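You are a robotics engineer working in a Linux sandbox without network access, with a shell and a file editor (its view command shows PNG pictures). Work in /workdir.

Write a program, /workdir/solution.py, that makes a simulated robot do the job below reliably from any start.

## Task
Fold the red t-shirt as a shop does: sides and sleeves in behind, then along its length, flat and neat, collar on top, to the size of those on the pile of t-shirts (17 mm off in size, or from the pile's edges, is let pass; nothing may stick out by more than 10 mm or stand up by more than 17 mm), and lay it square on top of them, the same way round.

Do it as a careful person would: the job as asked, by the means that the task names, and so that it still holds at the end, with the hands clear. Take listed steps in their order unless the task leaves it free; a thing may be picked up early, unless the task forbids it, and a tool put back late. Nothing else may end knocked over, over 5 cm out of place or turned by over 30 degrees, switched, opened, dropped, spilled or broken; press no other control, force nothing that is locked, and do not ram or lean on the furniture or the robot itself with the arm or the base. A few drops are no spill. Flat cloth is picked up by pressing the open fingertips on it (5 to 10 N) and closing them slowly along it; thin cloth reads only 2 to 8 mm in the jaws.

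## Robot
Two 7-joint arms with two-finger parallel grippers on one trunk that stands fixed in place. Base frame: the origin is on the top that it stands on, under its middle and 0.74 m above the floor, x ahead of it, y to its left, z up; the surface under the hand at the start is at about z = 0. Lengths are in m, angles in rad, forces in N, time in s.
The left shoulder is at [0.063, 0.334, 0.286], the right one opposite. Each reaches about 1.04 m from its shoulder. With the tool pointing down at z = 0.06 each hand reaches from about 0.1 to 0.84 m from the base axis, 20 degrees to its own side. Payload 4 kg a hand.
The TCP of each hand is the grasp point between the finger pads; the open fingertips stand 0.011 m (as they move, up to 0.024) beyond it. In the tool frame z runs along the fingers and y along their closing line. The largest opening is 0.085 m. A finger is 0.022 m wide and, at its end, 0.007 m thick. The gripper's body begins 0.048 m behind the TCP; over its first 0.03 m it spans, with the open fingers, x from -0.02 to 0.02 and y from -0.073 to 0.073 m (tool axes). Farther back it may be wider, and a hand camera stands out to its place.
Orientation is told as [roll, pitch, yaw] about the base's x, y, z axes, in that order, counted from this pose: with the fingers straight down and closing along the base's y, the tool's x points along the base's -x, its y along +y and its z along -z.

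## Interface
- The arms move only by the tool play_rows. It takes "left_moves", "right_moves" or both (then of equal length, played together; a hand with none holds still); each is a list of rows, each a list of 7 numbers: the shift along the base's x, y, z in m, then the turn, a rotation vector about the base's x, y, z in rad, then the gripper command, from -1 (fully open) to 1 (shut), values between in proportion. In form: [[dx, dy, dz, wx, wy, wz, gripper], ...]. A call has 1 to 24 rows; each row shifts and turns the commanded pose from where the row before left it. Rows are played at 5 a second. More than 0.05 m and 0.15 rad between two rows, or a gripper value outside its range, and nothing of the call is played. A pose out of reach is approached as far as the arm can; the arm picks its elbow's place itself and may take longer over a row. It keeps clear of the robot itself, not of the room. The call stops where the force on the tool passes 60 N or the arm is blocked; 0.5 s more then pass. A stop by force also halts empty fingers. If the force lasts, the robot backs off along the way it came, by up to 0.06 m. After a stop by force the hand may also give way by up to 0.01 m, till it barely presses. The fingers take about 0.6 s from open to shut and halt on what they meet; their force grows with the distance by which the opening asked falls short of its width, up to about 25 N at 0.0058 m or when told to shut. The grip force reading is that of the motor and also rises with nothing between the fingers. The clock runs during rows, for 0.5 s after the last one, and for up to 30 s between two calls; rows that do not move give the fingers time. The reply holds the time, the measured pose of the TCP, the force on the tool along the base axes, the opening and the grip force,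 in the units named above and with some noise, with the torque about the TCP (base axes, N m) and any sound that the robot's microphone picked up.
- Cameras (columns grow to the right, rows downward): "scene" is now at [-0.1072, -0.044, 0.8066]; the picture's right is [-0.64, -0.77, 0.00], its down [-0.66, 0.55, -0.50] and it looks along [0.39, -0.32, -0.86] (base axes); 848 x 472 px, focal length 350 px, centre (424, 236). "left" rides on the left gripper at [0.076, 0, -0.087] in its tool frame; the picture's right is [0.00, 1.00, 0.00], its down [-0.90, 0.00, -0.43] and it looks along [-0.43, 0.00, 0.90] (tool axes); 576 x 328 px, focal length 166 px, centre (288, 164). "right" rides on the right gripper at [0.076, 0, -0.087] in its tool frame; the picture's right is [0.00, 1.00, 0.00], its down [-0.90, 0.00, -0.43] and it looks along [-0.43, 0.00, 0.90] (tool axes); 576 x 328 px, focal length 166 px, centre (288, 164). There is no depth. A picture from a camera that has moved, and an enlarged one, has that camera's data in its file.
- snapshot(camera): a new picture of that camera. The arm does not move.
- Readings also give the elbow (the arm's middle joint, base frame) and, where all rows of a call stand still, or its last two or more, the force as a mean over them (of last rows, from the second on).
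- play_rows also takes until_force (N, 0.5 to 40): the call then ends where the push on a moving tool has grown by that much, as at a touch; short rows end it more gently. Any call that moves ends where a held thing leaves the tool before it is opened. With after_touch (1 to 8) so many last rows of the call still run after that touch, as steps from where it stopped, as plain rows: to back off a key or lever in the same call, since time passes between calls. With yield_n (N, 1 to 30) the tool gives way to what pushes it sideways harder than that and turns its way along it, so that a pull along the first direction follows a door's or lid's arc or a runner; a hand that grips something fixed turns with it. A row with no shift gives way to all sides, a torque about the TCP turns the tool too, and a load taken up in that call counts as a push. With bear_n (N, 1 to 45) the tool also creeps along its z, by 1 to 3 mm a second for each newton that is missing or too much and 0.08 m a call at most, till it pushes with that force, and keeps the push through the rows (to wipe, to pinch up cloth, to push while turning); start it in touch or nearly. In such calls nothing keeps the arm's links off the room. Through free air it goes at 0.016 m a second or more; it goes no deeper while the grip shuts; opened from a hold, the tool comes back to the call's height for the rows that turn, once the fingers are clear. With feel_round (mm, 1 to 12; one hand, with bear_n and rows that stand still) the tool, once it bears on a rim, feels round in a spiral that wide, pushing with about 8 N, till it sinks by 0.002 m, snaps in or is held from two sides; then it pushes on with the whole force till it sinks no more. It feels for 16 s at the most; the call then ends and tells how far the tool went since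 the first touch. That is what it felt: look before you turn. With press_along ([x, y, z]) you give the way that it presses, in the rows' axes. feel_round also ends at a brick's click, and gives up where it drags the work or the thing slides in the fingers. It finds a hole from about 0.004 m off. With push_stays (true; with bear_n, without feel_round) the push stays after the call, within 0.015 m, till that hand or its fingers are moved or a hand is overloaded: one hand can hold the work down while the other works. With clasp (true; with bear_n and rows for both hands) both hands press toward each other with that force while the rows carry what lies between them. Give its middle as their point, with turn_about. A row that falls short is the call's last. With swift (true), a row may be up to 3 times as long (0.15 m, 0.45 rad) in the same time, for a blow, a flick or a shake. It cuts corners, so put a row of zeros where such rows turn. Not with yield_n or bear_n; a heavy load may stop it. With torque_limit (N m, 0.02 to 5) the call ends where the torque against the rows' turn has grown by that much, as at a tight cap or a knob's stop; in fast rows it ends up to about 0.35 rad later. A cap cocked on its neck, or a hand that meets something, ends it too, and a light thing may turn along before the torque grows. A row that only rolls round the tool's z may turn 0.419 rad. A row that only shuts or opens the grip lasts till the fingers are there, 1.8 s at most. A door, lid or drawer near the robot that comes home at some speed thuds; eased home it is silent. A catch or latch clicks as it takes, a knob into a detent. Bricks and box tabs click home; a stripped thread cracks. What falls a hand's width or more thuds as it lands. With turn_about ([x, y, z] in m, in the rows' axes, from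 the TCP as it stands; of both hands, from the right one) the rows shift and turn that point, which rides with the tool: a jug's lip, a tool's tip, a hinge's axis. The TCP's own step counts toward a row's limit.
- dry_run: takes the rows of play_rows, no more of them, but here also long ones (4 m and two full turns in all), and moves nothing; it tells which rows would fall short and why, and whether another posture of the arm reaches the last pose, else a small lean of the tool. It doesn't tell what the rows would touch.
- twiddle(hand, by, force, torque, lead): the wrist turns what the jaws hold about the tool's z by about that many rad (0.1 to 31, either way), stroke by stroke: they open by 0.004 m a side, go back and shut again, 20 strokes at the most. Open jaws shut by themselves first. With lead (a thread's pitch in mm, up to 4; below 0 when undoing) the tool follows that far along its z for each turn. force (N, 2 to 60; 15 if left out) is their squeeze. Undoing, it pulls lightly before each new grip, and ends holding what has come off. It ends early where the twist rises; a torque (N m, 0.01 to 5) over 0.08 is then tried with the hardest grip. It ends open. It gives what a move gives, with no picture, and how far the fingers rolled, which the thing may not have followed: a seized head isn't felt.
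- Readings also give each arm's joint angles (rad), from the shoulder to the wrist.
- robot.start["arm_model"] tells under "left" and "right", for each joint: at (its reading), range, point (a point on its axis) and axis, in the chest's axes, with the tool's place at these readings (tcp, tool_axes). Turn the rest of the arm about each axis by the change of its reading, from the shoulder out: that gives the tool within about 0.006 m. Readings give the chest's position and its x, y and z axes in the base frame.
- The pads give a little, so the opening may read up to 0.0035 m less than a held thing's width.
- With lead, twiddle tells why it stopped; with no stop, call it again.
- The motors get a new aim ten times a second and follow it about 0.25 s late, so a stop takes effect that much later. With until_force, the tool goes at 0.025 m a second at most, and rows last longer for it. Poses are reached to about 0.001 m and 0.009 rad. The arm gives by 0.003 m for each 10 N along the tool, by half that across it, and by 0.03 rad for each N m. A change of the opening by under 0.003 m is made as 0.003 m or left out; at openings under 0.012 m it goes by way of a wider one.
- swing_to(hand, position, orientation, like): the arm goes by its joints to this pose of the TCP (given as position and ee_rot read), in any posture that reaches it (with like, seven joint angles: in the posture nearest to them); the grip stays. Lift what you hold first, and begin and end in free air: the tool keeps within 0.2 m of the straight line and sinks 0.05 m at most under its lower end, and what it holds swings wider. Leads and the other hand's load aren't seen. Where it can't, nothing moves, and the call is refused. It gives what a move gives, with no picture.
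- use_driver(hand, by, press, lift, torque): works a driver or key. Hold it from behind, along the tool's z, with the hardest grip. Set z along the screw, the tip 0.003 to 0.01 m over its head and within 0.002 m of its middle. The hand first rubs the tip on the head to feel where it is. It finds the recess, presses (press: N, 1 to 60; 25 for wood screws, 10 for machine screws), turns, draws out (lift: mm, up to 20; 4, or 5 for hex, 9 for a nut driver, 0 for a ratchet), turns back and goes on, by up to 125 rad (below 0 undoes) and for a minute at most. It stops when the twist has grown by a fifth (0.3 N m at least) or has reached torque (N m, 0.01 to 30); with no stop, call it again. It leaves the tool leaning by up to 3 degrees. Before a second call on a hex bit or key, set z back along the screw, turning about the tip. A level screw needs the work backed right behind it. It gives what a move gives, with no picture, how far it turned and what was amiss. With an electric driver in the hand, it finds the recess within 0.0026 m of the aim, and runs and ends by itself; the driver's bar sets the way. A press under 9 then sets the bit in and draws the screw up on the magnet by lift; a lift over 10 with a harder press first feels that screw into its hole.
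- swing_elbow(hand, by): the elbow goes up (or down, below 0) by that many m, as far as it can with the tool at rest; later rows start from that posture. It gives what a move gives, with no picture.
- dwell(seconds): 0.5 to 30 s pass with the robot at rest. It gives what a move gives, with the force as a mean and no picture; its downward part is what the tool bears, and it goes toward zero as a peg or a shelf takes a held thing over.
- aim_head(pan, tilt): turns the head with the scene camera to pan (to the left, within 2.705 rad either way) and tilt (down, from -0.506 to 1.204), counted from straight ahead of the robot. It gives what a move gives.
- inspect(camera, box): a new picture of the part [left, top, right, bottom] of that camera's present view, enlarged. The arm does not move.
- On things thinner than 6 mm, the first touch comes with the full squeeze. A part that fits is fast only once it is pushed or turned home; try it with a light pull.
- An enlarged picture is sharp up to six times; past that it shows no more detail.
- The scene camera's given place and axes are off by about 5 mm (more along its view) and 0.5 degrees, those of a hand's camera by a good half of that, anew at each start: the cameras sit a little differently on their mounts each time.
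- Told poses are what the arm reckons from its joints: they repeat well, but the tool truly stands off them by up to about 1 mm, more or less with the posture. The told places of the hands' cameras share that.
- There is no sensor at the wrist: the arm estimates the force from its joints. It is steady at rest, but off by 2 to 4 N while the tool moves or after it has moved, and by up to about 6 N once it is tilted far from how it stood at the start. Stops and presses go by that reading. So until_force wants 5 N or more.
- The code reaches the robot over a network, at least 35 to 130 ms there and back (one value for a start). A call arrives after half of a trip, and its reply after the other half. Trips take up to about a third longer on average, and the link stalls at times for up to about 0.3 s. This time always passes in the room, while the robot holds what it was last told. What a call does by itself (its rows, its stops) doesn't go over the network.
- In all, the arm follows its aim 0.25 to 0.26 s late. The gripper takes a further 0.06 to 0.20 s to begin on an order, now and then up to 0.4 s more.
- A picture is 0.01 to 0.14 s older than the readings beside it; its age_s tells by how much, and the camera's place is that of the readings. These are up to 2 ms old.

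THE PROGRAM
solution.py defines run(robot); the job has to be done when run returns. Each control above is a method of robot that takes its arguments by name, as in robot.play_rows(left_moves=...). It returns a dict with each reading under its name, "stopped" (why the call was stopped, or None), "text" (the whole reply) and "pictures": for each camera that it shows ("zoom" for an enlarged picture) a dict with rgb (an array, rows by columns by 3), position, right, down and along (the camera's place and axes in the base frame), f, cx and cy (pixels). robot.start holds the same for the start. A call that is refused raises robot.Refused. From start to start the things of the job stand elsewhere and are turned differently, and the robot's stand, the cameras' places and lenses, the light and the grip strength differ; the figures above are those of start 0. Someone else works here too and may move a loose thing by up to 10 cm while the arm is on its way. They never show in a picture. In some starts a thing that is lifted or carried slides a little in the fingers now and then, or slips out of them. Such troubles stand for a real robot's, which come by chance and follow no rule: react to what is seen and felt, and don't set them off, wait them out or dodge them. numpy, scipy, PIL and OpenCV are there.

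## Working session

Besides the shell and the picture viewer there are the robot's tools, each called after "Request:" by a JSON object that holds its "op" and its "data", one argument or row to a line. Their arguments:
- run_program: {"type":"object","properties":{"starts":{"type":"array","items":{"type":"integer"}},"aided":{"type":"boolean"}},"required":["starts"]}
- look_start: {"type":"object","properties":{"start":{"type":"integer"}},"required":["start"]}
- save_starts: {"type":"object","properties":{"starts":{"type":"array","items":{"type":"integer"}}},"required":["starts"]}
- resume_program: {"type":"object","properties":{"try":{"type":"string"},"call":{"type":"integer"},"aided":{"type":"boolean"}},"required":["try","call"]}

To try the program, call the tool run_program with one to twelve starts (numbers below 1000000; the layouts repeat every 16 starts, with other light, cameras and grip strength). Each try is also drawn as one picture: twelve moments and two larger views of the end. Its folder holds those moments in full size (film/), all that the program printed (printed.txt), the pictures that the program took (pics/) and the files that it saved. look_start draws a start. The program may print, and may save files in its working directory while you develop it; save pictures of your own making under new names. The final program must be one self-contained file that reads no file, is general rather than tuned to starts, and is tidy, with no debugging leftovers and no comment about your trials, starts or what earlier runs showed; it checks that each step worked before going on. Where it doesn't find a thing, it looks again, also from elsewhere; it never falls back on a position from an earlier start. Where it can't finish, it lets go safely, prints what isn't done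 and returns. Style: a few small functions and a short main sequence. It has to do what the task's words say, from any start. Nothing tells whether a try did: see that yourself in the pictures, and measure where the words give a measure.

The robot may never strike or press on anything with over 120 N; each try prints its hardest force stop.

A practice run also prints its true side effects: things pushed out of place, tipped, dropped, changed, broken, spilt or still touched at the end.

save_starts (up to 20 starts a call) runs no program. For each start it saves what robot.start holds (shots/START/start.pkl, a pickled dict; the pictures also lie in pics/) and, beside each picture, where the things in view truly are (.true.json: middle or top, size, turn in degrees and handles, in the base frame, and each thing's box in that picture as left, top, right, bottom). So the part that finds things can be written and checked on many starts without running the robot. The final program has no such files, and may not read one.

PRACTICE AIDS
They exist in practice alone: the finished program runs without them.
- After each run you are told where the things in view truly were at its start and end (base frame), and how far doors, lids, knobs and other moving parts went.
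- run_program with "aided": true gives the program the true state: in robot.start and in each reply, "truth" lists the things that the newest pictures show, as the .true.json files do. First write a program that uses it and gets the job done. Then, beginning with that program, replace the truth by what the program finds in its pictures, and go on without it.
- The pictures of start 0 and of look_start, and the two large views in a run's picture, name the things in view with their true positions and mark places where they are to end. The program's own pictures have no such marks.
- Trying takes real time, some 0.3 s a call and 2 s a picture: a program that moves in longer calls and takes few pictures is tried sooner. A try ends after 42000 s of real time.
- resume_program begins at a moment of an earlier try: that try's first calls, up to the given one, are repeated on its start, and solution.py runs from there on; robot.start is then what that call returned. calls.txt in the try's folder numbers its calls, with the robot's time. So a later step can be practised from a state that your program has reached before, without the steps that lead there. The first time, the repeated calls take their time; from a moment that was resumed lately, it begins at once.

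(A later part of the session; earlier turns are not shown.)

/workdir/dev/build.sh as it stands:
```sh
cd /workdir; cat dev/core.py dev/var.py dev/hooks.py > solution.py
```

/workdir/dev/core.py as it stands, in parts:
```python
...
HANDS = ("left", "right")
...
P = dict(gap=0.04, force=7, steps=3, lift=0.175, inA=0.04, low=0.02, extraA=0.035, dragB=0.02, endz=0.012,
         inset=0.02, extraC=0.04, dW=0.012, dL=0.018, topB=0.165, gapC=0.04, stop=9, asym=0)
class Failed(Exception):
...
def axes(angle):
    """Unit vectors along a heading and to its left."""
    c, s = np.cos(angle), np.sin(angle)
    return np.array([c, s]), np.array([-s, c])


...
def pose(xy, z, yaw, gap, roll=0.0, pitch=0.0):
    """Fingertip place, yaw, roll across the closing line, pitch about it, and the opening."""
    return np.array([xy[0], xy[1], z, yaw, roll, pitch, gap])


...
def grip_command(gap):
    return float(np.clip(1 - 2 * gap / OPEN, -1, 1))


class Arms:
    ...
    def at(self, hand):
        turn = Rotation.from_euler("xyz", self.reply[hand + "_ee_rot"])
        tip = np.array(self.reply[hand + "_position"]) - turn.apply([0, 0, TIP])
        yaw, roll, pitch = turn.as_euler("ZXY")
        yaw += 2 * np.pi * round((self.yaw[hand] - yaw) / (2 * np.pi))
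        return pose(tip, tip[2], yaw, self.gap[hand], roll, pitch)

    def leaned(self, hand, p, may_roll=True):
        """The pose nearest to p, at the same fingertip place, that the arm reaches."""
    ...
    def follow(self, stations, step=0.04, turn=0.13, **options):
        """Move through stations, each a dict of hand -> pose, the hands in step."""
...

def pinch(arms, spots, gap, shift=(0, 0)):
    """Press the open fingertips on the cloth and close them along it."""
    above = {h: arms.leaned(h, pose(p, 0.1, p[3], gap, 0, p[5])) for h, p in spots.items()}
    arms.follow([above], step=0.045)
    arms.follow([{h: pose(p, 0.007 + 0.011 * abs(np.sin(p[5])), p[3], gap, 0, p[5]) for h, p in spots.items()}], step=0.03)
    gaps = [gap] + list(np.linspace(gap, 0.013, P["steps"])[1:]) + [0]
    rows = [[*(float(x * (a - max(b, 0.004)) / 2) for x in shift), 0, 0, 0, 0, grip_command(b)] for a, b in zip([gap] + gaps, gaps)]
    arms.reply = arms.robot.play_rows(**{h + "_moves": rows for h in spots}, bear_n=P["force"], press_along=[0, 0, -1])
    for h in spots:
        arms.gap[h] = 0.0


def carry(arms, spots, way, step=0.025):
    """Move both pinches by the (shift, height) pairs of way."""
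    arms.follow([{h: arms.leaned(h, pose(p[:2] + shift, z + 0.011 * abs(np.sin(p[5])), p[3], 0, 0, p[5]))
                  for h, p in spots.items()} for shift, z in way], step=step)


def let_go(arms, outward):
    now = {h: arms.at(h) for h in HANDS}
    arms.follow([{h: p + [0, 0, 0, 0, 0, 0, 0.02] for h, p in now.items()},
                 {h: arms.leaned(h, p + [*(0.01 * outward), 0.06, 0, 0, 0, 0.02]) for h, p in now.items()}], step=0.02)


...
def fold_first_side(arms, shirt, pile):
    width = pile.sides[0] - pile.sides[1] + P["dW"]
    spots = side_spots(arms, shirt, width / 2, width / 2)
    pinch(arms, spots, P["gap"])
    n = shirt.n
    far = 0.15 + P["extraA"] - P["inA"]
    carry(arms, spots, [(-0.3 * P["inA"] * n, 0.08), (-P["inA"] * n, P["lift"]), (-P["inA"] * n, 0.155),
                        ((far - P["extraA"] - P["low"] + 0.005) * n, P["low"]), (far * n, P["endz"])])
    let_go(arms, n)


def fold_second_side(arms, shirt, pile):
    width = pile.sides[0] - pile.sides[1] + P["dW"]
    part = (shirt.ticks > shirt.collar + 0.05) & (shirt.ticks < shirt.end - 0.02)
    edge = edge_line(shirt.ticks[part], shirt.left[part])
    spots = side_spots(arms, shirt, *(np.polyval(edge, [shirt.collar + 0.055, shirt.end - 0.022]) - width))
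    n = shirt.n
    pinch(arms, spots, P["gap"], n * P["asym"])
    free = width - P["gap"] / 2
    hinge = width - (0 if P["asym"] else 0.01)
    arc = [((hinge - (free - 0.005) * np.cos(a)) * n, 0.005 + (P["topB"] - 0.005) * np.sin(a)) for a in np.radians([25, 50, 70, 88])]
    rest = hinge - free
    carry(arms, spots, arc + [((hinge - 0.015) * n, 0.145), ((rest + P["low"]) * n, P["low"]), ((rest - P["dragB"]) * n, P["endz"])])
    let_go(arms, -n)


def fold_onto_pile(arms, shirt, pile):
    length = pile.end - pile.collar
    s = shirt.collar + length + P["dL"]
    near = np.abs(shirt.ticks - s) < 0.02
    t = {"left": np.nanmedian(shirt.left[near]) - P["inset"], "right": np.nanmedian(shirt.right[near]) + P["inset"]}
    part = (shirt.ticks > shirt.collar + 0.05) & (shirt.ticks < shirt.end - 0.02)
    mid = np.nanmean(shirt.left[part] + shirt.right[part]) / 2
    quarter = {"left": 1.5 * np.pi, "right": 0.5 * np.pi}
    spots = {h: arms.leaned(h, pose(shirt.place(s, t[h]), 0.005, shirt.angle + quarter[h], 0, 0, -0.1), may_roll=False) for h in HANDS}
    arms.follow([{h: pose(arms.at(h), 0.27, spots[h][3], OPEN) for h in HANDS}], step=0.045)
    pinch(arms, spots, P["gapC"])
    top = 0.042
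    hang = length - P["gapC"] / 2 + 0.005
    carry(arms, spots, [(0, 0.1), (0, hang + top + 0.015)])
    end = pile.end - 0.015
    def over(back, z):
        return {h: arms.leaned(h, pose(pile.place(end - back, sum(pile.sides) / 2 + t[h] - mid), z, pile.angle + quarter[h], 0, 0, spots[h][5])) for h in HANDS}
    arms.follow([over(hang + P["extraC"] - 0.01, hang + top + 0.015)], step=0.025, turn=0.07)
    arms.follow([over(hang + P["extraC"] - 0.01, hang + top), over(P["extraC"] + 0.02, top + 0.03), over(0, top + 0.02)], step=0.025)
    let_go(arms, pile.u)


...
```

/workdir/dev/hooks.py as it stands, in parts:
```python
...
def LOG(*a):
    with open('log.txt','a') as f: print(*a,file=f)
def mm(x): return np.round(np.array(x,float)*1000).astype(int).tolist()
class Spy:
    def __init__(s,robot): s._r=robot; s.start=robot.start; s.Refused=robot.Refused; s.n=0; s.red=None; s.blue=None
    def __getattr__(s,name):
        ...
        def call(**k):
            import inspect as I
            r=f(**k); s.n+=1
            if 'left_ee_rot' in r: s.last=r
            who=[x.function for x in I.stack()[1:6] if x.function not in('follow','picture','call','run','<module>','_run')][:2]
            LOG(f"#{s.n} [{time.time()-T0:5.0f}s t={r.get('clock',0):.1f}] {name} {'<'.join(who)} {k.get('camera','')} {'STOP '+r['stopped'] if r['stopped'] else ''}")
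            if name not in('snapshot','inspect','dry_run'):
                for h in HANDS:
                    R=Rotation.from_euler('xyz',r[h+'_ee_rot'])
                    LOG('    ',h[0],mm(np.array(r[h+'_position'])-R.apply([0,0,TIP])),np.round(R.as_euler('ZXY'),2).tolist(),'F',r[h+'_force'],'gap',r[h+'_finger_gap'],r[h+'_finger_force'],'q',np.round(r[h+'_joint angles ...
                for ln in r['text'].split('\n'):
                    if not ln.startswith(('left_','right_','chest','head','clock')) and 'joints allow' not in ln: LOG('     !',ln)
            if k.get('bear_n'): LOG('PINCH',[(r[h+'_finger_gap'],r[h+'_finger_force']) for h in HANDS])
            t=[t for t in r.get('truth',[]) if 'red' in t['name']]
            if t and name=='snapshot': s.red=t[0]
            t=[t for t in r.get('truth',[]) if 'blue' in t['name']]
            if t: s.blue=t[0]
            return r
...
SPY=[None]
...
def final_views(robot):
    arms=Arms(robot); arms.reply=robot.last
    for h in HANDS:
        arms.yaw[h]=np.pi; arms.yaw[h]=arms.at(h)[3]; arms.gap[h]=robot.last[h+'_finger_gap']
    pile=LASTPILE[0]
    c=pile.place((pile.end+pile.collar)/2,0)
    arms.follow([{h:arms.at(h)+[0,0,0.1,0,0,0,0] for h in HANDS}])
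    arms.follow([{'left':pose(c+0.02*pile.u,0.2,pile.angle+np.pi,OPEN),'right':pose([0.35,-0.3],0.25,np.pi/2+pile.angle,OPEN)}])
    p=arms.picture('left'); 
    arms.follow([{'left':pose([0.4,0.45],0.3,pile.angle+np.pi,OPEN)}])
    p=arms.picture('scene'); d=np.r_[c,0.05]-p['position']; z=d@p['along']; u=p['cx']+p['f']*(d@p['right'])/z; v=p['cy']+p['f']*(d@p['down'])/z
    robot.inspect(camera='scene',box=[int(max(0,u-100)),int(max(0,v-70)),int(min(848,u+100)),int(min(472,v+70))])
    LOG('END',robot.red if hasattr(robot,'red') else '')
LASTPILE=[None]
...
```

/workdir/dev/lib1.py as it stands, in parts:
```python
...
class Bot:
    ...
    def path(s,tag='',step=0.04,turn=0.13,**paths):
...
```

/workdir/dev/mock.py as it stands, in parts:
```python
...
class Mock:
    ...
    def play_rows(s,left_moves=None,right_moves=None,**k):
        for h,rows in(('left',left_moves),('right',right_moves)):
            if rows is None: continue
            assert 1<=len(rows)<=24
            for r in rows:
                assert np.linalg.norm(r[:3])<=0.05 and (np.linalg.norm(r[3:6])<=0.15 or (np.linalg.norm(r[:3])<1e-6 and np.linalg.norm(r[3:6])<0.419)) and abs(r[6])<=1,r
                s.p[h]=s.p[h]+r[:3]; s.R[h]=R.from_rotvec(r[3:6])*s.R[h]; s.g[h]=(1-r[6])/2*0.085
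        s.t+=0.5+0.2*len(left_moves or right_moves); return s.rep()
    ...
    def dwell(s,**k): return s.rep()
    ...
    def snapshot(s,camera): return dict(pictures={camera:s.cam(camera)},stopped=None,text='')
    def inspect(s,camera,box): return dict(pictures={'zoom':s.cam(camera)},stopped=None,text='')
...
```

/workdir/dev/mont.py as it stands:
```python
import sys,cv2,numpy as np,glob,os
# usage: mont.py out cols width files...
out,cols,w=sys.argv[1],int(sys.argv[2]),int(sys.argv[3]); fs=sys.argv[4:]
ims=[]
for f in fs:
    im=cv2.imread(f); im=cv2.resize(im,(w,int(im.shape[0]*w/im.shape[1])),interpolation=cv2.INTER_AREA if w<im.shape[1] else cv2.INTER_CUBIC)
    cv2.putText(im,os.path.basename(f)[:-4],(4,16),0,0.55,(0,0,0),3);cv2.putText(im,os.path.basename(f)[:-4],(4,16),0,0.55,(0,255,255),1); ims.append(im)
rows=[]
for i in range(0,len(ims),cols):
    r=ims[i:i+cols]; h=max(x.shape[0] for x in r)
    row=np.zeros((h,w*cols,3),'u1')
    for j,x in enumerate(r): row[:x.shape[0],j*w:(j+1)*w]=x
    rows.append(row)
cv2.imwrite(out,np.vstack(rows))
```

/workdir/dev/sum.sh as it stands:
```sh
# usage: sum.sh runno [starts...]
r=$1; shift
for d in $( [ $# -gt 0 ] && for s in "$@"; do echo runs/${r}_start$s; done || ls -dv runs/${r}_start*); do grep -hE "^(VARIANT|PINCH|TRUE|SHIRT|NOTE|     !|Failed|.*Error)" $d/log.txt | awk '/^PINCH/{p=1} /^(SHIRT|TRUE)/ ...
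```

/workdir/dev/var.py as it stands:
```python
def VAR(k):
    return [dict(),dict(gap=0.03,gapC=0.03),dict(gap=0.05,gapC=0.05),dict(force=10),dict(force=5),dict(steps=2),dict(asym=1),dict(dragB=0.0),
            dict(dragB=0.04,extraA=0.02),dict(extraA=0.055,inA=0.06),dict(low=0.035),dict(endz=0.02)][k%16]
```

```bash
cd /workdir; python3 - <<'E'
import re
s=open('dev/core.py').read()
a=s.index('def pinch('); b=s.index('def carry(')
s=s[:a]+'''def thickness(arms, hand):
    """What lies between the shut fingers, allowing for the give of the pads."""
    return arms.reply[hand + "_finger_gap"] + 4.5e-5 * arms.reply[hand + "_finger_force"]


def bear(arms, hands, gaps):
    shift = lambda i: 0.0003 * (-1) ** i * P["timed"]
    rows = [[shift(i), 0, 0, 0, 0, 0, grip_command(gap)] for i, gap in enumerate(gaps)]
    arms.reply = arms.robot.play_rows(**{h + "_moves": rows for h in hands}, bear_n=P["force"], press_along=[0, 0, -1])
    for h in hands:
        arms.gap[h] = gaps[-1]


def pinch(arms, spots, gap, least=0.0034):
    """Press the open fingertips on the cloth and close them along it."""
    above = {h: arms.leaned(h, pose(p, 0.1, p[3], gap, 0, p[5])) for h, p in spots.items()}
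    arms.follow([above], step=0.045)
    hands = list(spots)
    for attempt in range(4):
        arms.follow([{h: pose(spots[h], 0.006 + 0.011 * abs(np.sin(spots[h][5])) - max(0, gap - 0.04) * 0.15, spots[h][3], gap, 0, spots[h][5]) for h in hands}], step=0.03)
        bear(arms, hands, [gap] * P["wait"] + list(np.linspace(gap, 0.013, P["steps"])[1:]) + [0] * (3 if P["timed"] else 1))
        hands = [h for h in spots if thickness(arms, h) < least]
        if not hands:
            return
        arms.follow([{h: arms.at(h) + [0, 0, 0.002, 0, 0, 0, 0.02] for h in hands}, {h: arms.at(h) + [0, 0, 0.02, 0, 0, 0, gap] for h in hands}])
        gap = min(gap + 0.008, 0.08)
    raise Failed("no grip")


'''+s[b:]
s=s.replace('''    far = 0.15 + P["extraA"] - P["inA"]
    carry(arms, spots, [(-0.3 * P["inA"] * n, 0.08), (-P["inA"] * n, P["lift"]), (-P["inA"] * n, 0.155),''','''    hang = 0.17 - P["gap"] / 2
    far = hang + P["extraA"] - P["inA"]
    carry(arms, spots, [(-0.3 * P["inA"] * n, 0.08), (-P["inA"] * n, hang + 0.025), (-P["inA"] * n, hang + 0.005),''')
s=s.replace('pinch(arms, spots, P["gap"], n * P["asym"])','pinch(arms, spots, P["gap"])')
s=s.replace('hinge = width - (0 if P["asym"] else 0.01)','hinge = width - 0.01')
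s=s.replace('(P["topB"] - 0.005)','(free - 0.005)').replace('((hinge - 0.015) * n, 0.145)','((hinge - 0.015) * n, free - 0.02)')
s=s.replace('''shirt.angle + quarter[h], 0, 0, -0.1), may''','''shirt.angle + quarter[h], 0, 0, -max(0.1, (0.12 - t["left"] + t["right"]) / 0.2)), may''')
s=s.replace('pinch(arms, spots, P["gapC"])','pinch(arms, spots, P["gapC"], 0.0045)')
s=re.sub(r'P = dict\(.*?\)\n','''P = dict(gap=0.05, force=10, steps=5, wait=5, timed=0, inA=0.04, low=0.03, extraA=0.035, dragB=0.02, endz=0.012,
         inset=0.045, extraC=0.04, dW=0.008, dL=0.018, gapC=0.04, stop=9, back=0.022)
''',s,flags=re.S,count=1)
s=s.replace('end = pile.end - 0.015','end = pile.end - P["back"]')
open('dev/core.py','w').write(s)

h=open('dev/hooks.py').read()
h=h.replace("if k.get('bear_n'): LOG('PINCH',[(r[h+'_finger_gap'],r[h+'_finger_force']) for h in HANDS])",
"""if k.get('bear_n'): LOG('PINCH',s.fold,'%.1fs'%(r['clock']-s.clock),[(h[0],round(r[h+'_finger_gap']*1000,1),round(r[h+'_finger_force'])) for h in HANDS if h+'_moves' in k])
            s.clock=r.get('clock',s.clock)""")
h=h.replace("s.red=None; s.blue=None","s.red=None; s.blue=None; s.clock=0; s.fold=''")
h=h.replace("            LOG(f\"#{s.n}","            s.fold=([x.function[5:] for x in I.stack()[1:8] if x.function.startswith('fold_')]+[''])[0]\n            LOG(f\"#{s.n}")
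h=h.replace("if t: s.blue=t[0]","if t and 'yaw' in t[0]: s.blue=t[0]")
h=h.replace("    LOG('END',robot.red if hasattr(robot,'red') else '')","""    t,b=robot.red,robot.blue
    if t and b:
        u,n=axes(np.radians(b['yaw']-90)); f=lambda q: mm([(np.array(q[:2])-b['centre'][:2])@u,(np.array(q[:2])-b['centre'][:2])@n])
        LOG('END c',f(t['centre']),'corners',sorted(f(q) for q in t['corners']),'own',[f(q) for q in t['own_corners']],'neck',f(t['neck']),'top',t['top_z'],'open',t['lies_open'])""")
open('dev/hooks.py','w').write(h)
open('dev/var.py','w').write('''def VAR(k):
    return [dict(gap=.04,force=8,steps=9,inset=.035),dict(gap=.04,steps=3),dict(gap=.06,force=8,inset=.055),dict(gap=.06,inset=.065),
            dict(gap=.06,force=8,wait=8,timed=1,steps=13,inset=.035),dict(gap=.04,wait=8,timed=1,steps=9),dict(steps=11,inset=.055),dict(gap=.075,force=8,steps=6),
            dict(),dict(inset=.055,gapC=.05),dict(wait=8,timed=1,steps=11,inset=.065),dict(inset=.035)][k%16]
''')
E
sed -i 's/(VARIANT|PINCH|TRUE|SHIRT|NOTE|/(VARIANT|PINCH|TRUE|SHIRT|NOTE|END|/' dev/sum.sh
bash dev/build.sh; python3 dev/mock.py 0 3 4 7 8 11; tail -3 /tmp/mock_start3/log.txt | cut -c1-200
```

```text
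0 done t=66
3 done t=64
4 done t=71
EXC 'NoneType' object has no attribute 'sides'
7 done t=6
8 done t=64
11 done t=64
     ! 
#32 [    1s t=0.0] snapshot final_views scene 
#33 [    1s t=0.0] inspect final_views scene 
```

Request:
{"op": "run_program", "data": {
  "starts": [0,1,2,3,4,5,6,7,8,9,10,11],
  "aided": true
}}

```text
start 0: the program ran to its end; ended at 90 s after 33 calls; force stops 0; side effects: none; picture: runs/009_start0/film.png
truly, at the start (base frame, m): red t-shirt middle [0.347, -0.293, 0.002], its own corners (two of the hem, then the upper outer ends) [[0.567, -0.474, 0.002], [0.589, -0.142, 0.002], [0.249, -0.033, 0.003], [0.216, -0.537, 0.003]], the middle of its top edge [0.144, -0.279, 0.002], 100% lying open; folded blue t-shirt middle [0.461, 0.163, 0.031], turned 63.0 degrees; folded green t-shirt middle [0.452, 0.159, 0.01], turned 60.0 degrees
truly, at the end (base frame, m): red t-shirt middle [0.46, 0.15, 0.054], its own corners (two of the hem, then the upper outer ends) [[0.357, 0.155, 0.046], [0.406, 0.259, 0.048], [0.414, 0.149, 0.052], [0.413, 0.213, 0.054]], the middle of its top edge [0.358, 0.197, 0.043], 29% lying open; label feeder middle [0.389, 0.63, 0.038], turned 90.0 degrees; folded blue t-shirt middle [0.461, 0.163, 0.031], turned 63.0 degrees; folded green t-shirt middle [0.452, 0.159, 0.01], turned 60.0 degrees; green tea box middle [0.49, 0.754, 0.022], turned 93.0 degrees

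start 1: the program ran to its end; ended at 91 s after 34 calls; force stops 0; side effects: none; picture: runs/009_start1/film.png
truly, at the start (base frame, m): red t-shirt middle [0.339, -0.294, 0.002], its own corners (two of the hem, then the upper outer ends) [[0.578, -0.449, 0.002], [0.562, -0.117, 0.002], [0.212, -0.048, 0.003], [0.238, -0.552, 0.002]], the middle of its top edge [0.136, -0.304, 0.002], 100% lying open; folded blue t-shirt middle [0.414, 0.156, 0.031], turned 83.0 degrees; folded green t-shirt middle [0.404, 0.16, 0.01], turned 80.0 degrees
truly, at the end (base frame, m): red t-shirt middle [0.411, 0.155, 0.054], its own corners (two of the hem, then the upper outer ends) [[0.302, 0.094, 0.051], [0.324, 0.22, 0.051], [0.353, 0.17, 0.056], [0.361, 0.179, 0.061]], the middle of its top edge [0.298, 0.163, 0.041], 30% lying open; label feeder middle [0.389, 0.63, 0.038], turned 90.0 degrees; folded blue t-shirt middle [0.414, 0.156, 0.031], turned 83.0 degrees; folded green t-shirt middle [0.404, 0.16, 0.01], turned 80.0 degrees; fudge box middle [0.325, 0.754, 0.016], turned 86.0 degrees

start 2: the program ran to its end; ended at 89 s after 34 calls; force stops 0; side effects: none; picture: runs/009_start2/film.png
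truly, at the start (base frame, m): red t-shirt middle [0.345, -0.289, 0.002], its own corners (two of the hem, then the upper outer ends) [[0.589, -0.435, 0.002], [0.562, -0.103, 0.002], [0.21, -0.047, 0.003], [0.252, -0.55, 0.003]], the middle of its top edge [0.143, -0.306, 0.002], 100% lying open; folded blue t-shirt middle [0.335, 0.178, 0.031], turned 119.0 degrees; folded green t-shirt middle [0.329, 0.174, 0.01], turned 117.0 degrees
truly, at the end (base frame, m): red t-shirt middle [0.34, 0.173, 0.056], its own corners (two of the hem, then the upper outer ends) [[0.278, 0.075, 0.044], [0.224, 0.178, 0.048], [0.316, 0.131, 0.047], [0.278, 0.197, 0.064]], the middle of its top edge [0.248, 0.111, 0.043], 27% lying open; label feeder middle [0.389, 0.63, 0.038], turned 90.0 degrees; folded blue t-shirt middle [0.335, 0.178, 0.031], turned 119.0 degrees; folded green t-shirt middle [0.329, 0.174, 0.01], turned 117.0 degrees; lavender soap middle [0.407, 0.754, 0.013], turned 87.0 degrees; green tea box middle [0.49, 0.754, 0.022], turned 93.0 degrees

start 3: the program ran to its end; ended at 94 s after 33 calls; force stops 0; side effects: none; picture: runs/009_start3/film.png
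truly, at the start (base frame, m): red t-shirt middle [0.351, -0.307, 0.002], its own corners (two of the hem, then the upper outer ends) [[0.569, -0.49, 0.002], [0.594, -0.158, 0.002], [0.256, -0.046, 0.003], [0.217, -0.549, 0.003]], the middle of its top edge [0.149, -0.291, 0.002], 100% lying open; folded blue t-shirt middle [0.486, 0.166, 0.031], turned 99.0 degrees; folded green t-shirt middle [0.475, 0.155, 0.01], turned 96.0 degrees
truly, at the end (base frame, m): red t-shirt middle [0.488, 0.173, 0.054], its own corners (two of the hem, then the upper outer ends) [[0.413, 0.057, 0.045], [0.383, 0.265, 0.036], [0.429, 0.166, 0.059], [0.428, 0.166, 0.064]], the middle of its top edge [0.374, 0.158, 0.043], 31% lying open; label feeder middle [0.389, 0.63, 0.038], turned 90.0 degrees; folded blue t-shirt middle [0.486, 0.166, 0.031], turned 99.0 degrees; folded green t-shirt middle [0.475, 0.155, 0.01], turned 96.0 degrees

start 4: the program ran to its end; ended at 97 s after 33 calls; force stops 0; side effects: none; picture: runs/009_start4/film.png
truly, at the start (base frame, m): red t-shirt middle [0.345, -0.322, 0.002], its own corners (two of the hem, then the upper outer ends) [[0.545, -0.525, 0.002], [0.601, -0.197, 0.002], [0.274, -0.054, 0.003], [0.189, -0.551, 0.003]], the middle of its top edge [0.145, -0.288, 0.002], 100% lying open; folded blue t-shirt middle [0.427, 0.151, 0.031], turned 105.0 degrees; folded green t-shirt middle [0.417, 0.138, 0.01], turned 102.0 degrees
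truly, at the end (base frame, m): red t-shirt middle [0.437, 0.144, 0.054], its own corners (two of the hem, then the upper outer ends) [[0.347, 0.06, 0.052], [0.307, 0.215, 0.055], [0.409, 0.114, 0.047], [0.385, 0.181, 0.053]], the middle of its top edge [0.335, 0.11, 0.05], 28% lying open; label feeder middle [0.389, 0.63, 0.038], turned 90.0 degrees; folded blue t-shirt middle [0.427, 0.151, 0.031], turned 105.0 degrees; folded green t-shirt middle [0.417, 0.138, 0.01], turned 102.0 degrees

start 5: the program ran to its end; ended at 93 s after 28 calls; force stops 0; side effects: none; picture: runs/009_start5/film.png
truly, at the start (base frame, m): red t-shirt middle [0.404, -0.284, 0.002], its own corners (two of the hem, then the upper outer ends) [[0.606, -0.485, 0.002], [0.659, -0.156, 0.002], [0.331, -0.017, 0.003], [0.251, -0.515, 0.003]], the middle of its top edge [0.204, -0.252, 0.002], 100% lying open; folded blue t-shirt middle [0.491, 0.138, 0.031], turned 109.0 degrees; folded green t-shirt middle [0.482, 0.128, 0.01], turned 107.0 degrees; white wash basket middle [0.12, -0.73, 0.033], turned 90.0 degrees
truly, at the end (base frame, m): red t-shirt middle [0.49, 0.138, 0.054], its own corners (two of the hem, then the upper outer ends) [[0.445, 0.03, 0.046], [0.404, 0.144, 0.046], [0.434, 0.098, 0.046], [0.425, 0.136, 0.06]], the middle of its top edge [0.376, 0.099, 0.034], 32% lying open; folded blue t-shirt middle [0.491, 0.138, 0.031], turned 109.0 degrees; folded green t-shirt middle [0.482, 0.128, 0.01], turned 107.0 degrees
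EXC a move fell short

start 6: the program ran to its end; ended at 92 s after 34 calls; force stops 0; side effects: none; picture: runs/009_start6/film.png
truly, at the start (base frame, m): red t-shirt middle [0.335, -0.296, 0.002], its own corners (two of the hem, then the upper outer ends) [[0.578, -0.444, 0.002], [0.553, -0.112, 0.002], [0.202, -0.053, 0.003], [0.239, -0.556, 0.003]], the middle of its top edge [0.133, -0.311, 0.002], 100% lying open; folded blue t-shirt middle [0.368, 0.201, 0.031], turned 120.0 degrees; folded green t-shirt middle [0.362, 0.196, 0.01], turned 118.0 degrees
truly, at the end (base frame, m): red t-shirt middle [0.37, 0.207, 0.055], its own corners (two of the hem, then the upper outer ends) [[0.319, 0.128, 0.057], [0.24, 0.221, 0.048], [0.347, 0.157, 0.06], [0.311, 0.216, 0.055]], the middle of its top edge [0.287, 0.144, 0.044], 27% lying open; label feeder middle [0.389, 0.63, 0.038], turned 90.0 degrees; folded blue t-shirt middle [0.368, 0.201, 0.031], turned 120.0 degrees; folded green t-shirt middle [0.362, 0.196, 0.01], turned 118.0 degrees

start 7: the program ran to its end; ended at 87 s after 34 calls; force stops 0; side effects: none; picture: runs/009_start7/film.png
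truly, at the start (base frame, m): red t-shirt middle [0.342, -0.296, 0.002], its own corners (two of the hem, then the upper outer ends) [[0.592, -0.433, 0.002], [0.552, -0.103, 0.002], [0.198, -0.059, 0.003], [0.258, -0.56, 0.002]], the middle of its top edge [0.141, -0.32, 0.002], 100% lying open; folded blue t-shirt middle [0.385, 0.173, 0.031], turned 92.0 degrees; folded green t-shirt middle [0.375, 0.168, 0.01], turned 90.0 degrees
truly, at the end (base frame, m): red t-shirt middle [0.388, 0.17, 0.053], its own corners (two of the hem, then the upper outer ends) [[0.287, 0.099, 0.044], [0.288, 0.262, 0.045], [0.344, 0.145, 0.05], [0.328, 0.186, 0.054]], the middle of its top edge [0.274, 0.158, 0.043], 30% lying open; label feeder middle [0.389, 0.63, 0.038], turned 90.0 degrees; folded blue t-shirt middle [0.385, 0.173, 0.031], turned 92.0 degrees; folded green t-shirt middle [0.375, 0.168, 0.01], turned 90.0 degrees; green tea box middle [0.49, 0.754, 0.022], turned 93.0 degrees

start 8: the program ran to its end; ended at 83 s after 27 calls; force stops 0; side effects: child tee is still touched; picture: runs/009_start8/film.png
truly, at the start (base frame, m): red t-shirt middle [0.355, -0.166, 0.002], its own corners (two of the hem, then the upper outer ends) [[0.64, -0.148, 0.002], [0.429, 0.11, 0.002], [0.107, -0.043, 0.003], [0.426, -0.433, 0.003]], the middle of its top edge [0.198, -0.294, 0.002], 100% lying open; white wash basket middle [0.495, -0.679, 0.033], turned 135.0 degrees; folded blue t-shirt middle [0.179, 0.203, 0.031], turned 140.0 degrees; folded green t-shirt middle [0.176, 0.189, 0.01], turned 138.0 degrees
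truly, at the end (base frame, m): red t-shirt middle [0.109, 0.125, 0.096], its own corners (two of the hem, then the upper outer ends) [[0.13, 0.072, 0.005], [0.061, 0.123, 0.003], [0.123, 0.096, 0.043], [0.074, 0.12, 0.046]], the middle of its top edge [0.078, 0.087, 0.002], 13% lying open; folded blue t-shirt middle [0.179, 0.203, 0.031], turned 140.0 degrees; folded green t-shirt middle [0.176, 0.189, 0.01], turned 138.0 degrees
EXC a move fell short

start 9: the program ran to its end; ended at 88 s after 33 calls; force stops 0; side effects: none; picture: runs/009_start9/film.png
truly, at the start (base frame, m): red t-shirt middle [0.368, -0.26, 0.002], its own corners (two of the hem, then the upper outer ends) [[0.588, -0.441, 0.002], [0.61, -0.109, 0.002], [0.27, 0.0, 0.003], [0.237, -0.504, 0.003]], the middle of its top edge [0.165, -0.246, 0.002], 100% lying open; folded blue t-shirt middle [0.341, 0.177, 0.031], turned 123.0 degrees; folded green t-shirt middle [0.336, 0.172, 0.01], turned 120.0 degrees
truly, at the end (base frame, m): red t-shirt middle [0.347, 0.185, 0.055], its own corners (two of the hem, then the upper outer ends) [[0.279, 0.106, 0.046], [0.25, 0.16, 0.053], [0.323, 0.119, 0.053], [0.294, 0.199, 0.055]], the middle of its top edge [0.258, 0.118, 0.043], 27% lying open; label feeder middle [0.389, 0.63, 0.038], turned 90.0 degrees; folded blue t-shirt middle [0.341, 0.177, 0.031], turned 123.0 degrees; folded green t-shirt middle [0.336, 0.172, 0.01], turned 120.0 degrees; lavender soap middle [0.407, 0.754, 0.013], turned 87.0 degrees; green tea box middle [0.49, 0.754, 0.022], turned 93.0 degrees

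start 10: the program ran to its end; ended at 96 s after 34 calls; force stops 0; side effects: none; picture: runs/009_start10/film.png
truly, at the start (base frame, m): red t-shirt middle [0.365, -0.29, 0.002], its own corners (two of the hem, then the upper outer ends) [[0.602, -0.449, 0.002], [0.59, -0.116, 0.002], [0.242, -0.042, 0.003], [0.259, -0.546, 0.003]], the middle of its top edge [0.162, -0.297, 0.002], 100% lying open; folded blue t-shirt middle [0.366, 0.137, 0.031], turned 80.0 degrees; folded green t-shirt middle [0.357, 0.14, 0.01], turned 78.0 degrees
truly, at the end (base frame, m): red t-shirt middle [0.368, 0.14, 0.053], its own corners (two of the hem, then the upper outer ends) [[0.267, 0.116, 0.048], [0.286, 0.217, 0.049], [0.301, 0.131, 0.047], [0.332, 0.19, 0.06]], the middle of its top edge [0.255, 0.151, 0.043], 29% lying open; label feeder middle [0.389, 0.63, 0.038], turned 90.0 degrees; folded blue t-shirt middle [0.366, 0.137, 0.031], turned 80.0 degrees; green tea box middle [0.49, 0.754, 0.022], turned 93.0 degrees; fudge box middle [0.325, 0.754, 0.016], turned 86.0 degrees; folded green t-shirt middle [0.357, 0.14, 0.01], turned 78.0 degrees

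start 11: the program ran to its end; ended at 89 s after 33 calls; force stops 0; side effects: none; picture: runs/009_start11/film.png
truly, at the start (base frame, m): red t-shirt middle [0.367, -0.323, 0.002], its own corners (two of the hem, then the upper outer ends) [[0.563, -0.53, 0.002], [0.625, -0.202, 0.002], [0.301, -0.054, 0.003], [0.207, -0.549, 0.003]], the middle of its top edge [0.168, -0.285, 0.002], 100% lying open; folded blue t-shirt middle [0.485, 0.136, 0.031], turned 90.0 degrees; folded green t-shirt middle [0.475, 0.134, 0.01], turned 87.0 degrees; white wash basket middle [0.07, -0.73, 0.033], turned 90.0 degrees
truly, at the end (base frame, m): red t-shirt middle [0.49, 0.128, 0.052], its own corners (two of the hem, then the upper outer ends) [[0.398, 0.07, 0.048], [0.395, 0.189, 0.05], [0.436, 0.126, 0.048], [0.421, 0.136, 0.051]], the middle of its top edge [0.377, 0.126, 0.043], 31% lying open; label feeder middle [0.389, 0.63, 0.038], turned 90.0 degrees; folded blue t-shirt middle [0.485, 0.136, 0.031], turned 90.0 degrees
```

```bash
cd /workdir; bash dev/sum.sh 009 | grep -vE '^(TRUE|SHIRT)' | cut -c1-230
```

```text
VARIANT 0 {'gap': 0.04,'force': 8,'steps': 9,'inset': 0.035}
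PINCH first_side 9.9s [('l',5.1,5),('r',4.5,4)]
PINCH second_side 9.7s [('l',4.5,4),('r',5.1,25)]
PINCH onto_pile 8.4s [('l',7.5,12),('r',7.2,10)]
END c [5,-12] corners [[-96,-116],[-95,86],[99,77],[102,-90]] own [[-89,-54],[-93,61],[-36,-34],[-65,23]] neck [-107,-16] top 0.075 open 0.29
VARIANT 1 {'gap': 0.04,'steps': 3}
PINCH first_side 8.0s [('l',4.3,6),('r',5.0,5)]
PINCH second_side 7.8s [('l',4.7,8),('r',4.7,5)]
PINCH onto_pile 7.8s [('l',7.2,15),('r',8.3,13)]
END c [-3,-1] corners [[-110,-97],[-106,96],[91,-94],[97,95]] own [[-104,-75],[-97,53],[-62,6],[-55,16]] neck [-116,-7] top 0.078 open 0.3
VARIANT 2 {'gap': 0.06,'force': 8,'inset': 0.055}
PINCH first_side 8.4s [('l',3.8,38),('r',4.6,10)]
PINCH second_side 8.6s [('l',4.9,38),('r',4.6,13)]
PINCH onto_pile 7.8s [('l',6.6,15),('r',6.3,17)]
END c [2,-7] corners [[-101,-103],[-98,87],[97,74],[100,-80]] own [[-100,-62],[-97,54],[-39,-32],[-41,44]] neck [-109,-16] top 0.079 open 0.27
VARIANT 3 {'gap': 0.06,'inset': 0.065}
PINCH first_side 9.2s [('l',5.9,14),('r',5.0,44)]
PINCH second_side 8.6s [('l',4.3,44),('r',4.3,12)]
PINCH onto_pile 7.6s [('l',5.3,8),('r',5.6,9)]
END c [3,7] corners [[-101,114],[-85,-108],[96,-80],[98,102]] own [[-89,-96],[-86,114],[-56,9],[-57,9]] neck [-112,10] top 0.084 open 0.31
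VARIANT 4 {'gap': 0.06,'force': 8,'wait': 8,'timed': 1,'steps': 13,'inset': 0.035}
PINCH first_side 12.6s [('l',4.5,21),('r',4.8,5)]
PINCH second_side 10.2s [('l',5.9,5),('r',6.7,6)]
PINCH onto_pile 10.2s [('l',8.7,9),('r',8.4,11)]
END c [8,-9] corners [[-99,93],[-87,-110],[98,80],[103,-86]] own [[-101,-67],[-99,93],[-27,-31],[-33,40]] neck [-99,-16] top 0.079 open 0.28
VARIANT 5 {'gap': 0.04,'wait': 8,'timed': 1,'steps': 9}
PINCH first_side 9.4s [('l',4.5,4),('r',4.5,5)]
PINCH second_side 10.1s [('l',5.7,4),('r',5.1,5)]
PINCH onto_pile 9.7s [('l',4.5,24),('r',7.5,12)]
     ! right hand out of reach,approached as far as the arm can: row 3 (row 3: joint 4 at its end (1 is at the shoulder); short by 0.023 m and 0.0 rad)
VARIANT 6 {'steps': 11,'inset': 0.055}
PINCH first_side 8.8s [('l',3.2,30),('r',4.8,8)]
PINCH second_side 9.2s [('l',4.8,6),('r',4.8,6)]
PINCH onto_pile 9.0s [('l',6.9,8),('r',7.1,10)]
END c [5,4] corners [[-94,-93],[-94,104],[101,-77],[101,86]] own [[-79,-39],[-101,81],[-40,-28],[-42,41]] neck [-99,-9] top 0.079 open 0.27
VARIANT 7 {'gap': 0.075,'force': 8,'steps': 6}
PINCH first_side 9.4s [('l',5.9,17),('r',4.9,41)]
PINCH second_side 5.2s [('l',4.3,42),('r',4.9,42)]
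PINCH onto_pile 8.0s [('l',5.9,17),('r',6.7,12)]
END c [3,-3] corners [[-86,115],[-85,-116],[97,90],[101,-84]] own [[-101,-71],[-94,92],[-42,-27],[-57,15]] neck [-111,-11] top 0.081 open 0.3
VARIANT 8 {}
PINCH first_side 8.4s [('l',4.3,9),('r',4.3,10)]
PINCH second_side 8.7s [('l',4.7,7),('r',4.3,33)]
PINCH onto_pile 8.9s [('l',7.1,15),('r',6.8,19)]
     ! left hand out of reach,approached as far as the arm can: row 5 (row 5: the arm would meet the robot's body; short by 0.017 m and 0.052 rad)
VARIANT 9 {'inset': 0.055,'gapC': 0.05}
PINCH first_side 8.4s [('l',3.9,9),('r',4.3,14)]
PINCH second_side 4.3s [('l',3.1,44),('r',4.7,27)]
PINCH onto_pile 8.0s [('l',6.2,32),('r',7.4,15)]
END c [9,3] corners [[-95,-92],[-87,102],[101,-81],[104,81]] own [[-91,-26],[-86,35],[-47,-39],[-27,44]] neck [-102,-4] top 0.076 open 0.27
VARIANT 10 {'wait': 8,'timed': 1,'steps': 11,'inset': 0.065}
PINCH first_side 9.8s [('l',4.4,6),('r',4.8,30)]
PINCH second_side 9.9s [('l',4.4,6),('r',5.3,5)]
PINCH onto_pile 9.8s [('l',7.7,11),('r',7.7,13)]
END c [1,3] corners [[-104,-96],[-96,110],[98,88],[101,-80]] own [[-94,-38],[-93,65],[-63,-17],[-43,46]] neck [-112,-5] top 0.082 open 0.29
VARIANT 11 {'inset': 0.035}
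PINCH first_side 8.5s [('l',4.7,4),('r',4.7,7)]
PINCH second_side 3.9s [('l',4.3,30),('r',4.0,31)]
PINCH onto_pile 7.9s [('l',7.2,15),('r',7.2,16)]
END c [5,-8] corners [[-98,94],[-83,-124],[99,95],[110,-92]] own [[-87,-66],[-90,53],[-49,-10],[-64,0]] neck [-108,-10] top 0.072 open 0.31
```

```bash
cd /workdir; python3 dev/mont.py /tmp/m.png 4 480 $(for k in 0 1 2 3 4 6 7 9 10 11; do ls runs/009_start$k/pics/*_zoom.png; done)
```

```text
(no output)
```

View /tmp/m.png

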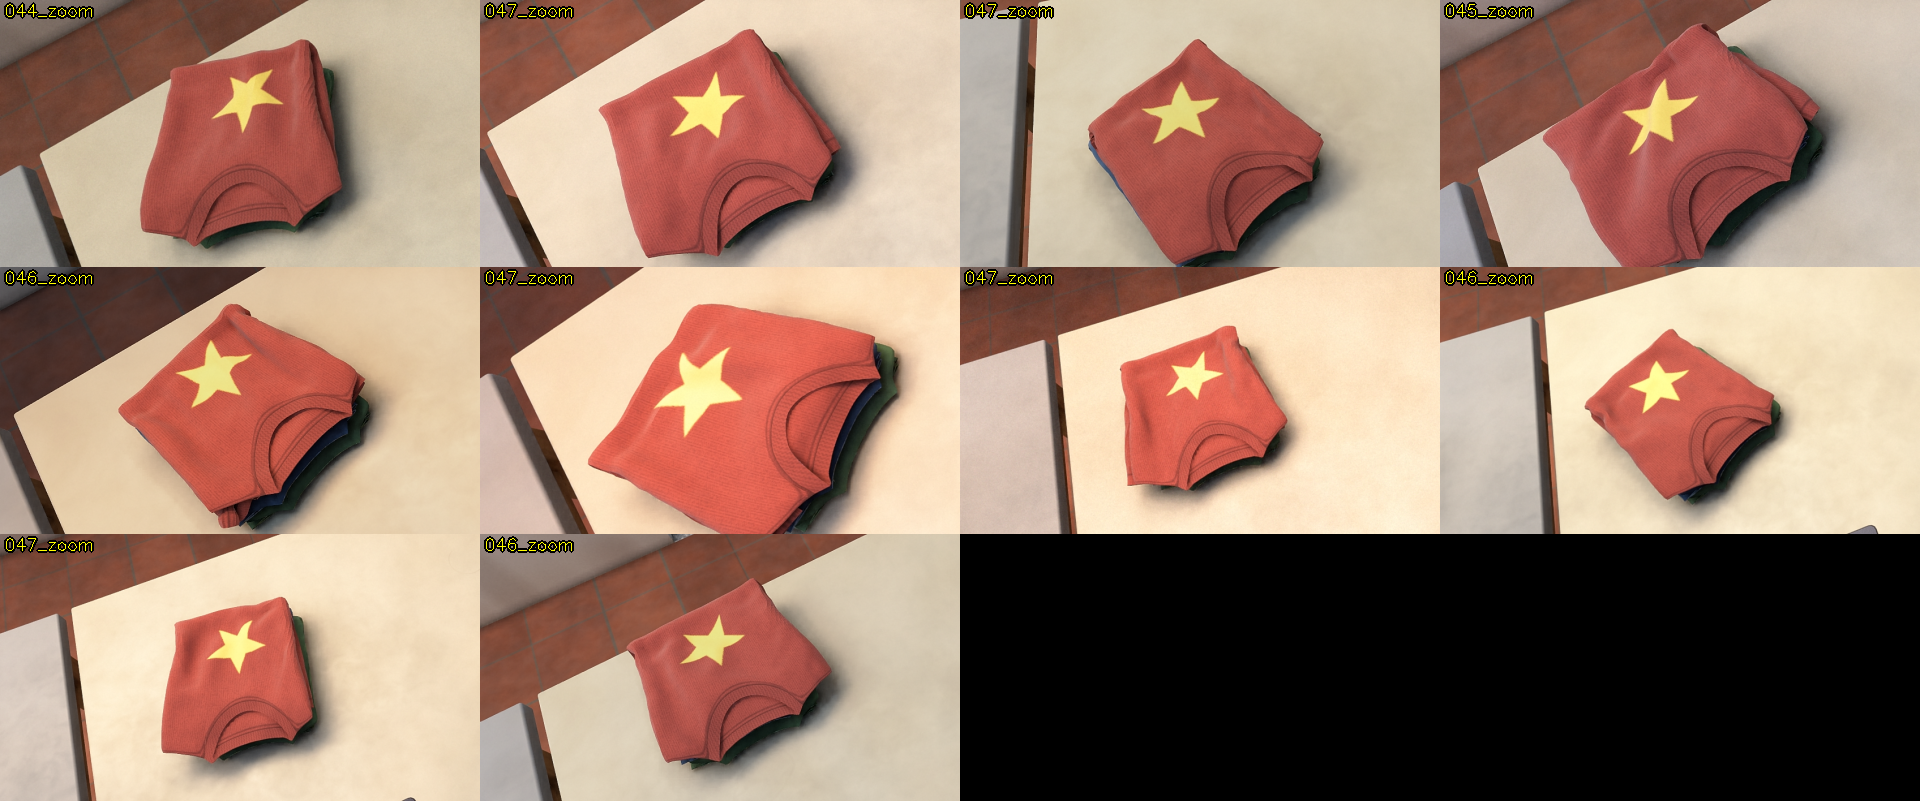

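```bash
cd /workdir
for k in 0 1 5 6 11; do echo "== $k"; grep -E '^(SHIRT|TRUE|PILE)' runs/009_start$k/log.txt | tail -6 | sed 's/hemR,hemL,slvL,slvR//; s/, /,/g' | cut -c1-200; done; cat runs/009_start0/calls.txt | tr '\n' ';'; grep -E '^#' runs/009_start0/log.txt | cut -c1-70 | sed -n 18,30p
```

```text
== 0
SHIRT [302,-120] -3.8 s [-165,281] L [101,101,101,99,99,99] R [-161,-253,-169,-169,-169,-169]
TRUE  [[428,-171,2],[430,35,1],[91,-22,4],[81,-253,2]] neck [-147,-4] top 0.022 open 0.81
PILE [[4,-3],np.float64(0.8)] [465,160] 63.8 size [176,216]
SHIRT [298,-144] -1.9 s [-165,283] L [101,97,97,93,93,93] R [-77,-75,-79,-79,-81,-81]
TRUE  [[427,-8,2],[430,32,2],[91,-37,1],[81,46,5]] neck [-146,-5] top 0.024 open 0.5
PILE [[4,-3],np.float64(0.6)] [465,160] 63.6 size [175,216]
== 1
SHIRT [287,-133] 2.0 s [-165,277] L [91,93,95,93,93,93] R [-153,-253,-165,-165,-163,-161]
TRUE  [[434,-156,2],[428,35,1],[81,-49,2],[89,-248,2]] neck [-156,-3] top 0.026 open 0.78
PILE [[-1,0],np.float64(0.7)] [413,156] 83.7 size [174,212]
SHIRT [285,-158] 3.2 s [-163,275] L [105,103,105,105,103,101] R [-85,-85,-89,-91,-91,-87]
TRUE  [[431,-25,9],[426,53,1],[83,-30,1],[89,59,5]] neck [-153,-4] top 0.022 open 0.55
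PILE [[-1,1],np.float64(0.9)] [413,157] 83.9 size [173,212]
== 5
SHIRT [386,-122] -9.0 s [-161,275] L [93,93,95,93,93,89] R [-159,-247,-163,-163,-163,-161]
TRUE  [[434,-155,2],[427,33,1],[85,-45,1],[89,-247,2]] neck [-154,-4] top 0.019 open 0.79
PILE [[-1,2],np.float64(0.8)] [490,140] 109.8 size [176,218]
SHIRT [376,-142] -7.7 s [-155,277] L [93,93,93,93,95,97] R [-89,-89,-91,-93,-95,-95]
TRUE  [[430,-41,2],[428,46,2],[86,-48,1],[96,49,5]] neck [-150,-2] top 0.022 open 0.54
PILE [[-1,1],np.float64(1.2)] [490,139] 110.2 size [176,218]
== 6
SHIRT [272,-138] 3.5 s [-165,281] L [93,93,95,93,91,91] R [-163,-255,-169,-167,-167,-167]
TRUE  [[430,-155,13],[426,30,2],[79,-50,1],[85,-246,3]] neck [-148,-9] top 0.02 open 0.78
PILE [[5,2],np.float64(1.4)] [373,203] 121.4 size [173,212]
SHIRT [268,-162] 4.1 s [-161,283] L [93,91,91,95,97,97] R [-89,-85,-85,-87,-89,-85]
TRUE  [[428,-39,2],[426,50,2],[81,-50,1],[85,45,5]] neck [-144,-9] top 0.024 open 0.51
PILE [[5,2],np.float64(1.4)] [373,203] 121.4 size [173,212]
== 11
SHIRT [347,-157] -10.5 s [-167,279] L [89,93,93,93,91,93] R [-157,-251,-167,-167,-167,-167]
TRUE  [[431,-170,2],[425,27,1],[80,-56,2],[84,-254,3]] neck [-150,5] top 0.025 open 0.78
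PILE [[4,-2],np.float64(0.4)] [489,134] 90.4 size [177,216]
SHIRT [340,-179] -9.9 s [-163,279] L [97,99,97,97,97,97] R [-95,-93,-95,-95,-97,-99]
TRUE  [[428,-45,2],[426,39,1],[84,-48,1],[81,48,6]] neck [-147,5] top 0.022 open 0.55
PILE [[4,-2],np.float64(0.4)] [489,134] 90.4 size [177,216]
1 5.8 s play_rows;2 5.8 s snapshot;3 6.0 s snapshot;4 8.7 s play_rows;5 10.5 s play_rows;6 20.4 s play_rows;7 25.1 s play_rows;8 26.9 s play_rows;9 29.8 s play_rows;10 29.9 s snapshot;11 30.1 s snapshot;12 32.6 s play_rows;13 34.0 s play_rows;14 43.7 s play_rows;15 49.0 s play_rows;16 50.9 s play_rows;17 53.6 s play_rows;18 53.6 s snapshot;19 53.8 s snapshot;20 57.0 s play_rows;21 59.8 s play_rows;22 61.9 s play_rows;23 70.3 s play_rows;24 73.8 s play_rows;25 77.4 s play_rows;26 80.8 s play_rows;27 82.8 s play_rows;28 84.0 s play_rows;29 87.3 s play_rows;30 87.4 s snapshot;31 89.9 s play_rows;32 90.0 s snapshot;33 90.0 s inspect;#18 [  894s t=0.0] snapshot look right 
#19 [  895s t=0.0] snapshot look left 
#20 [  900s t=57.0] play_rows fold_onto_pile  
#21 [  906s t=59.8] play_rows pinch<fold_onto_pile  
#22 [  934s t=61.9] play_rows pinch<fold_onto_pile  
#23 [ 1220s t=70.3] play_rows bear<pinch  
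#24 [ 1345s t=73.8] play_rows carry<fold_onto_pile  
#25 [ 1459s t=77.4] play_rows fold_onto_pile  
#26 [ 1592s t=80.8] play_rows fold_onto_pile  
#27 [ 1633s t=82.8] play_rows let_go<fold_onto_pile  
#28 [ 1636s t=84.0] play_rows final_views<_run_code  
#29 [ 1642s t=87.3] play_rows final_views<_run_code  
#30 [ 1643s t=0.0] snapshot final_views<_run_code left 
```

```bash
cd /workdir; grep -E '^#' runs/009_start11/log.txt | cut -c1-70 | sed -n 16,26p; cat > dev/exphead.py <<'E'

# ---- experiment helpers
def begin(robot, yaws):
    spy=SPY[0]=Spy(robot); spy.last=robot.start; arms=Arms(spy)
    for h,y in zip(HANDS,yaws): arms.yaw[h]=y; arms.yaw[h]=arms.at(h)[3]
    return spy,arms
def state(spy,label,o,angle,zoom=None,cams=('left',)):
    for c in cams: spy.snapshot(camera=c)
    p=spy.snapshot(camera='scene')['pictures']['scene']; t=spy.red
    u,n=axes(angle); f=lambda q: mm([(np.array(q[:2])-o)@u,(np.array(q[:2])-o)@n,q[2]])
    LOG('NOTE',label,'corners',sorted(f(q) for q in t['corners']) if 'corners' in t else '','own',[f(q) for q in t['own_corners']],'neck',f(t['neck']),'top',t['top_z'])
    d=np.array(t['centre'])-p['position']; z=d@p['along']; a=p['cx']+p['f']*(d@p['right'])/z; b=p['cy']+p['f']*(d@p['down'])/z
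    spy.inspect(camera='scene',box=[int(max(0,a-110)),int(max(0,b-90)),int(min(848,a+110)),int(min(472,b+90))])
RUN=int(os.path.basename(os.getcwd()).split('_')[0]) if os.path.basename(os.getcwd())[0].isdigit() else 0
E
cat > dev/exp.py <<'E'
def run(robot):
    spy,arms=begin(robot,(1.5*np.pi,0.5*np.pi))
    spots={h:arms.at(h) for h in HANDS}
    for h in HANDS: arms.gap[h]=0
    o=(spots['left'][:2]+spots['right'][:2])/2; ang=spots['right'][3]-np.pi/2
    state(spy,'pinched',o,ang)
    for z in (0.12,0.17,0.20,0.23,0.28):
        carry(arms,spots,[(0,z)]); state(spy,z,o,ang)
    spy.dwell(seconds=1.5); state(spy,'waited',o,ang,cams=HANDS)
E
cat > dev/bexp.sh <<'E'
cd /workdir; cat dev/core.py dev/var.py dev/hooks.py dev/exphead.py dev/exp.py > solution.py
E
bash dev/bexp.sh
```

```text
#16 [  823s t=48.5] play_rows let_go<fold_second_side  
#17 [  829s t=52.2] play_rows look  
#18 [  830s t=0.0] snapshot look right 
#19 [  832s t=0.0] snapshot look left 
#20 [  839s t=56.7] play_rows fold_onto_pile  
#21 [  843s t=59.0] play_rows pinch<fold_onto_pile  
#22 [  854s t=60.5] play_rows pinch<fold_onto_pile  
#23 [ 1129s t=68.4] play_rows bear<pinch  
#24 [ 1236s t=71.3] play_rows carry<fold_onto_pile  
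#25 [ 1349s t=74.8] play_rows fold_onto_pile  
#26 [ 1488s t=78.3] play_rows fold_onto_pile  
```

Request:
{"op": "resume_program", "data": {
  "try": "009_start11",
  "call": 23,
  "aided": true
}}

```text
start 11: the program ran to its end; ended at 81 s after 28 calls; force stops 0; side effects: child tee is still touched; picture: runs/010_start11/film.png
truly, at the start (base frame, m): red t-shirt middle [0.367, -0.323, 0.002], its own corners (two of the hem, then the upper outer ends) [[0.563, -0.53, 0.002], [0.625, -0.202, 0.002], [0.301, -0.054, 0.003], [0.207, -0.549, 0.003]], the middle of its top edge [0.168, -0.285, 0.002], 100% lying open; folded blue t-shirt middle [0.485, 0.136, 0.031], turned 90.0 degrees; folded green t-shirt middle [0.475, 0.134, 0.01], turned 87.0 degrees; white wash basket middle [0.07, -0.73, 0.033], turned 90.0 degrees
truly, at the end (base frame, m): red t-shirt middle [0.412, -0.193, 0.189], its own corners (two of the hem, then the upper outer ends) [[0.416, -0.243, 0.088], [0.425, -0.148, 0.087], [0.423, -0.213, 0.135], [0.415, -0.18, 0.123]], the middle of its top edge [0.396, -0.187, 0.079], 10% lying open; folded blue t-shirt middle [0.485, 0.136, 0.031], turned 90.0 degrees; folded green t-shirt middle [0.475, 0.134, 0.01], turned 87.0 degrees
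```

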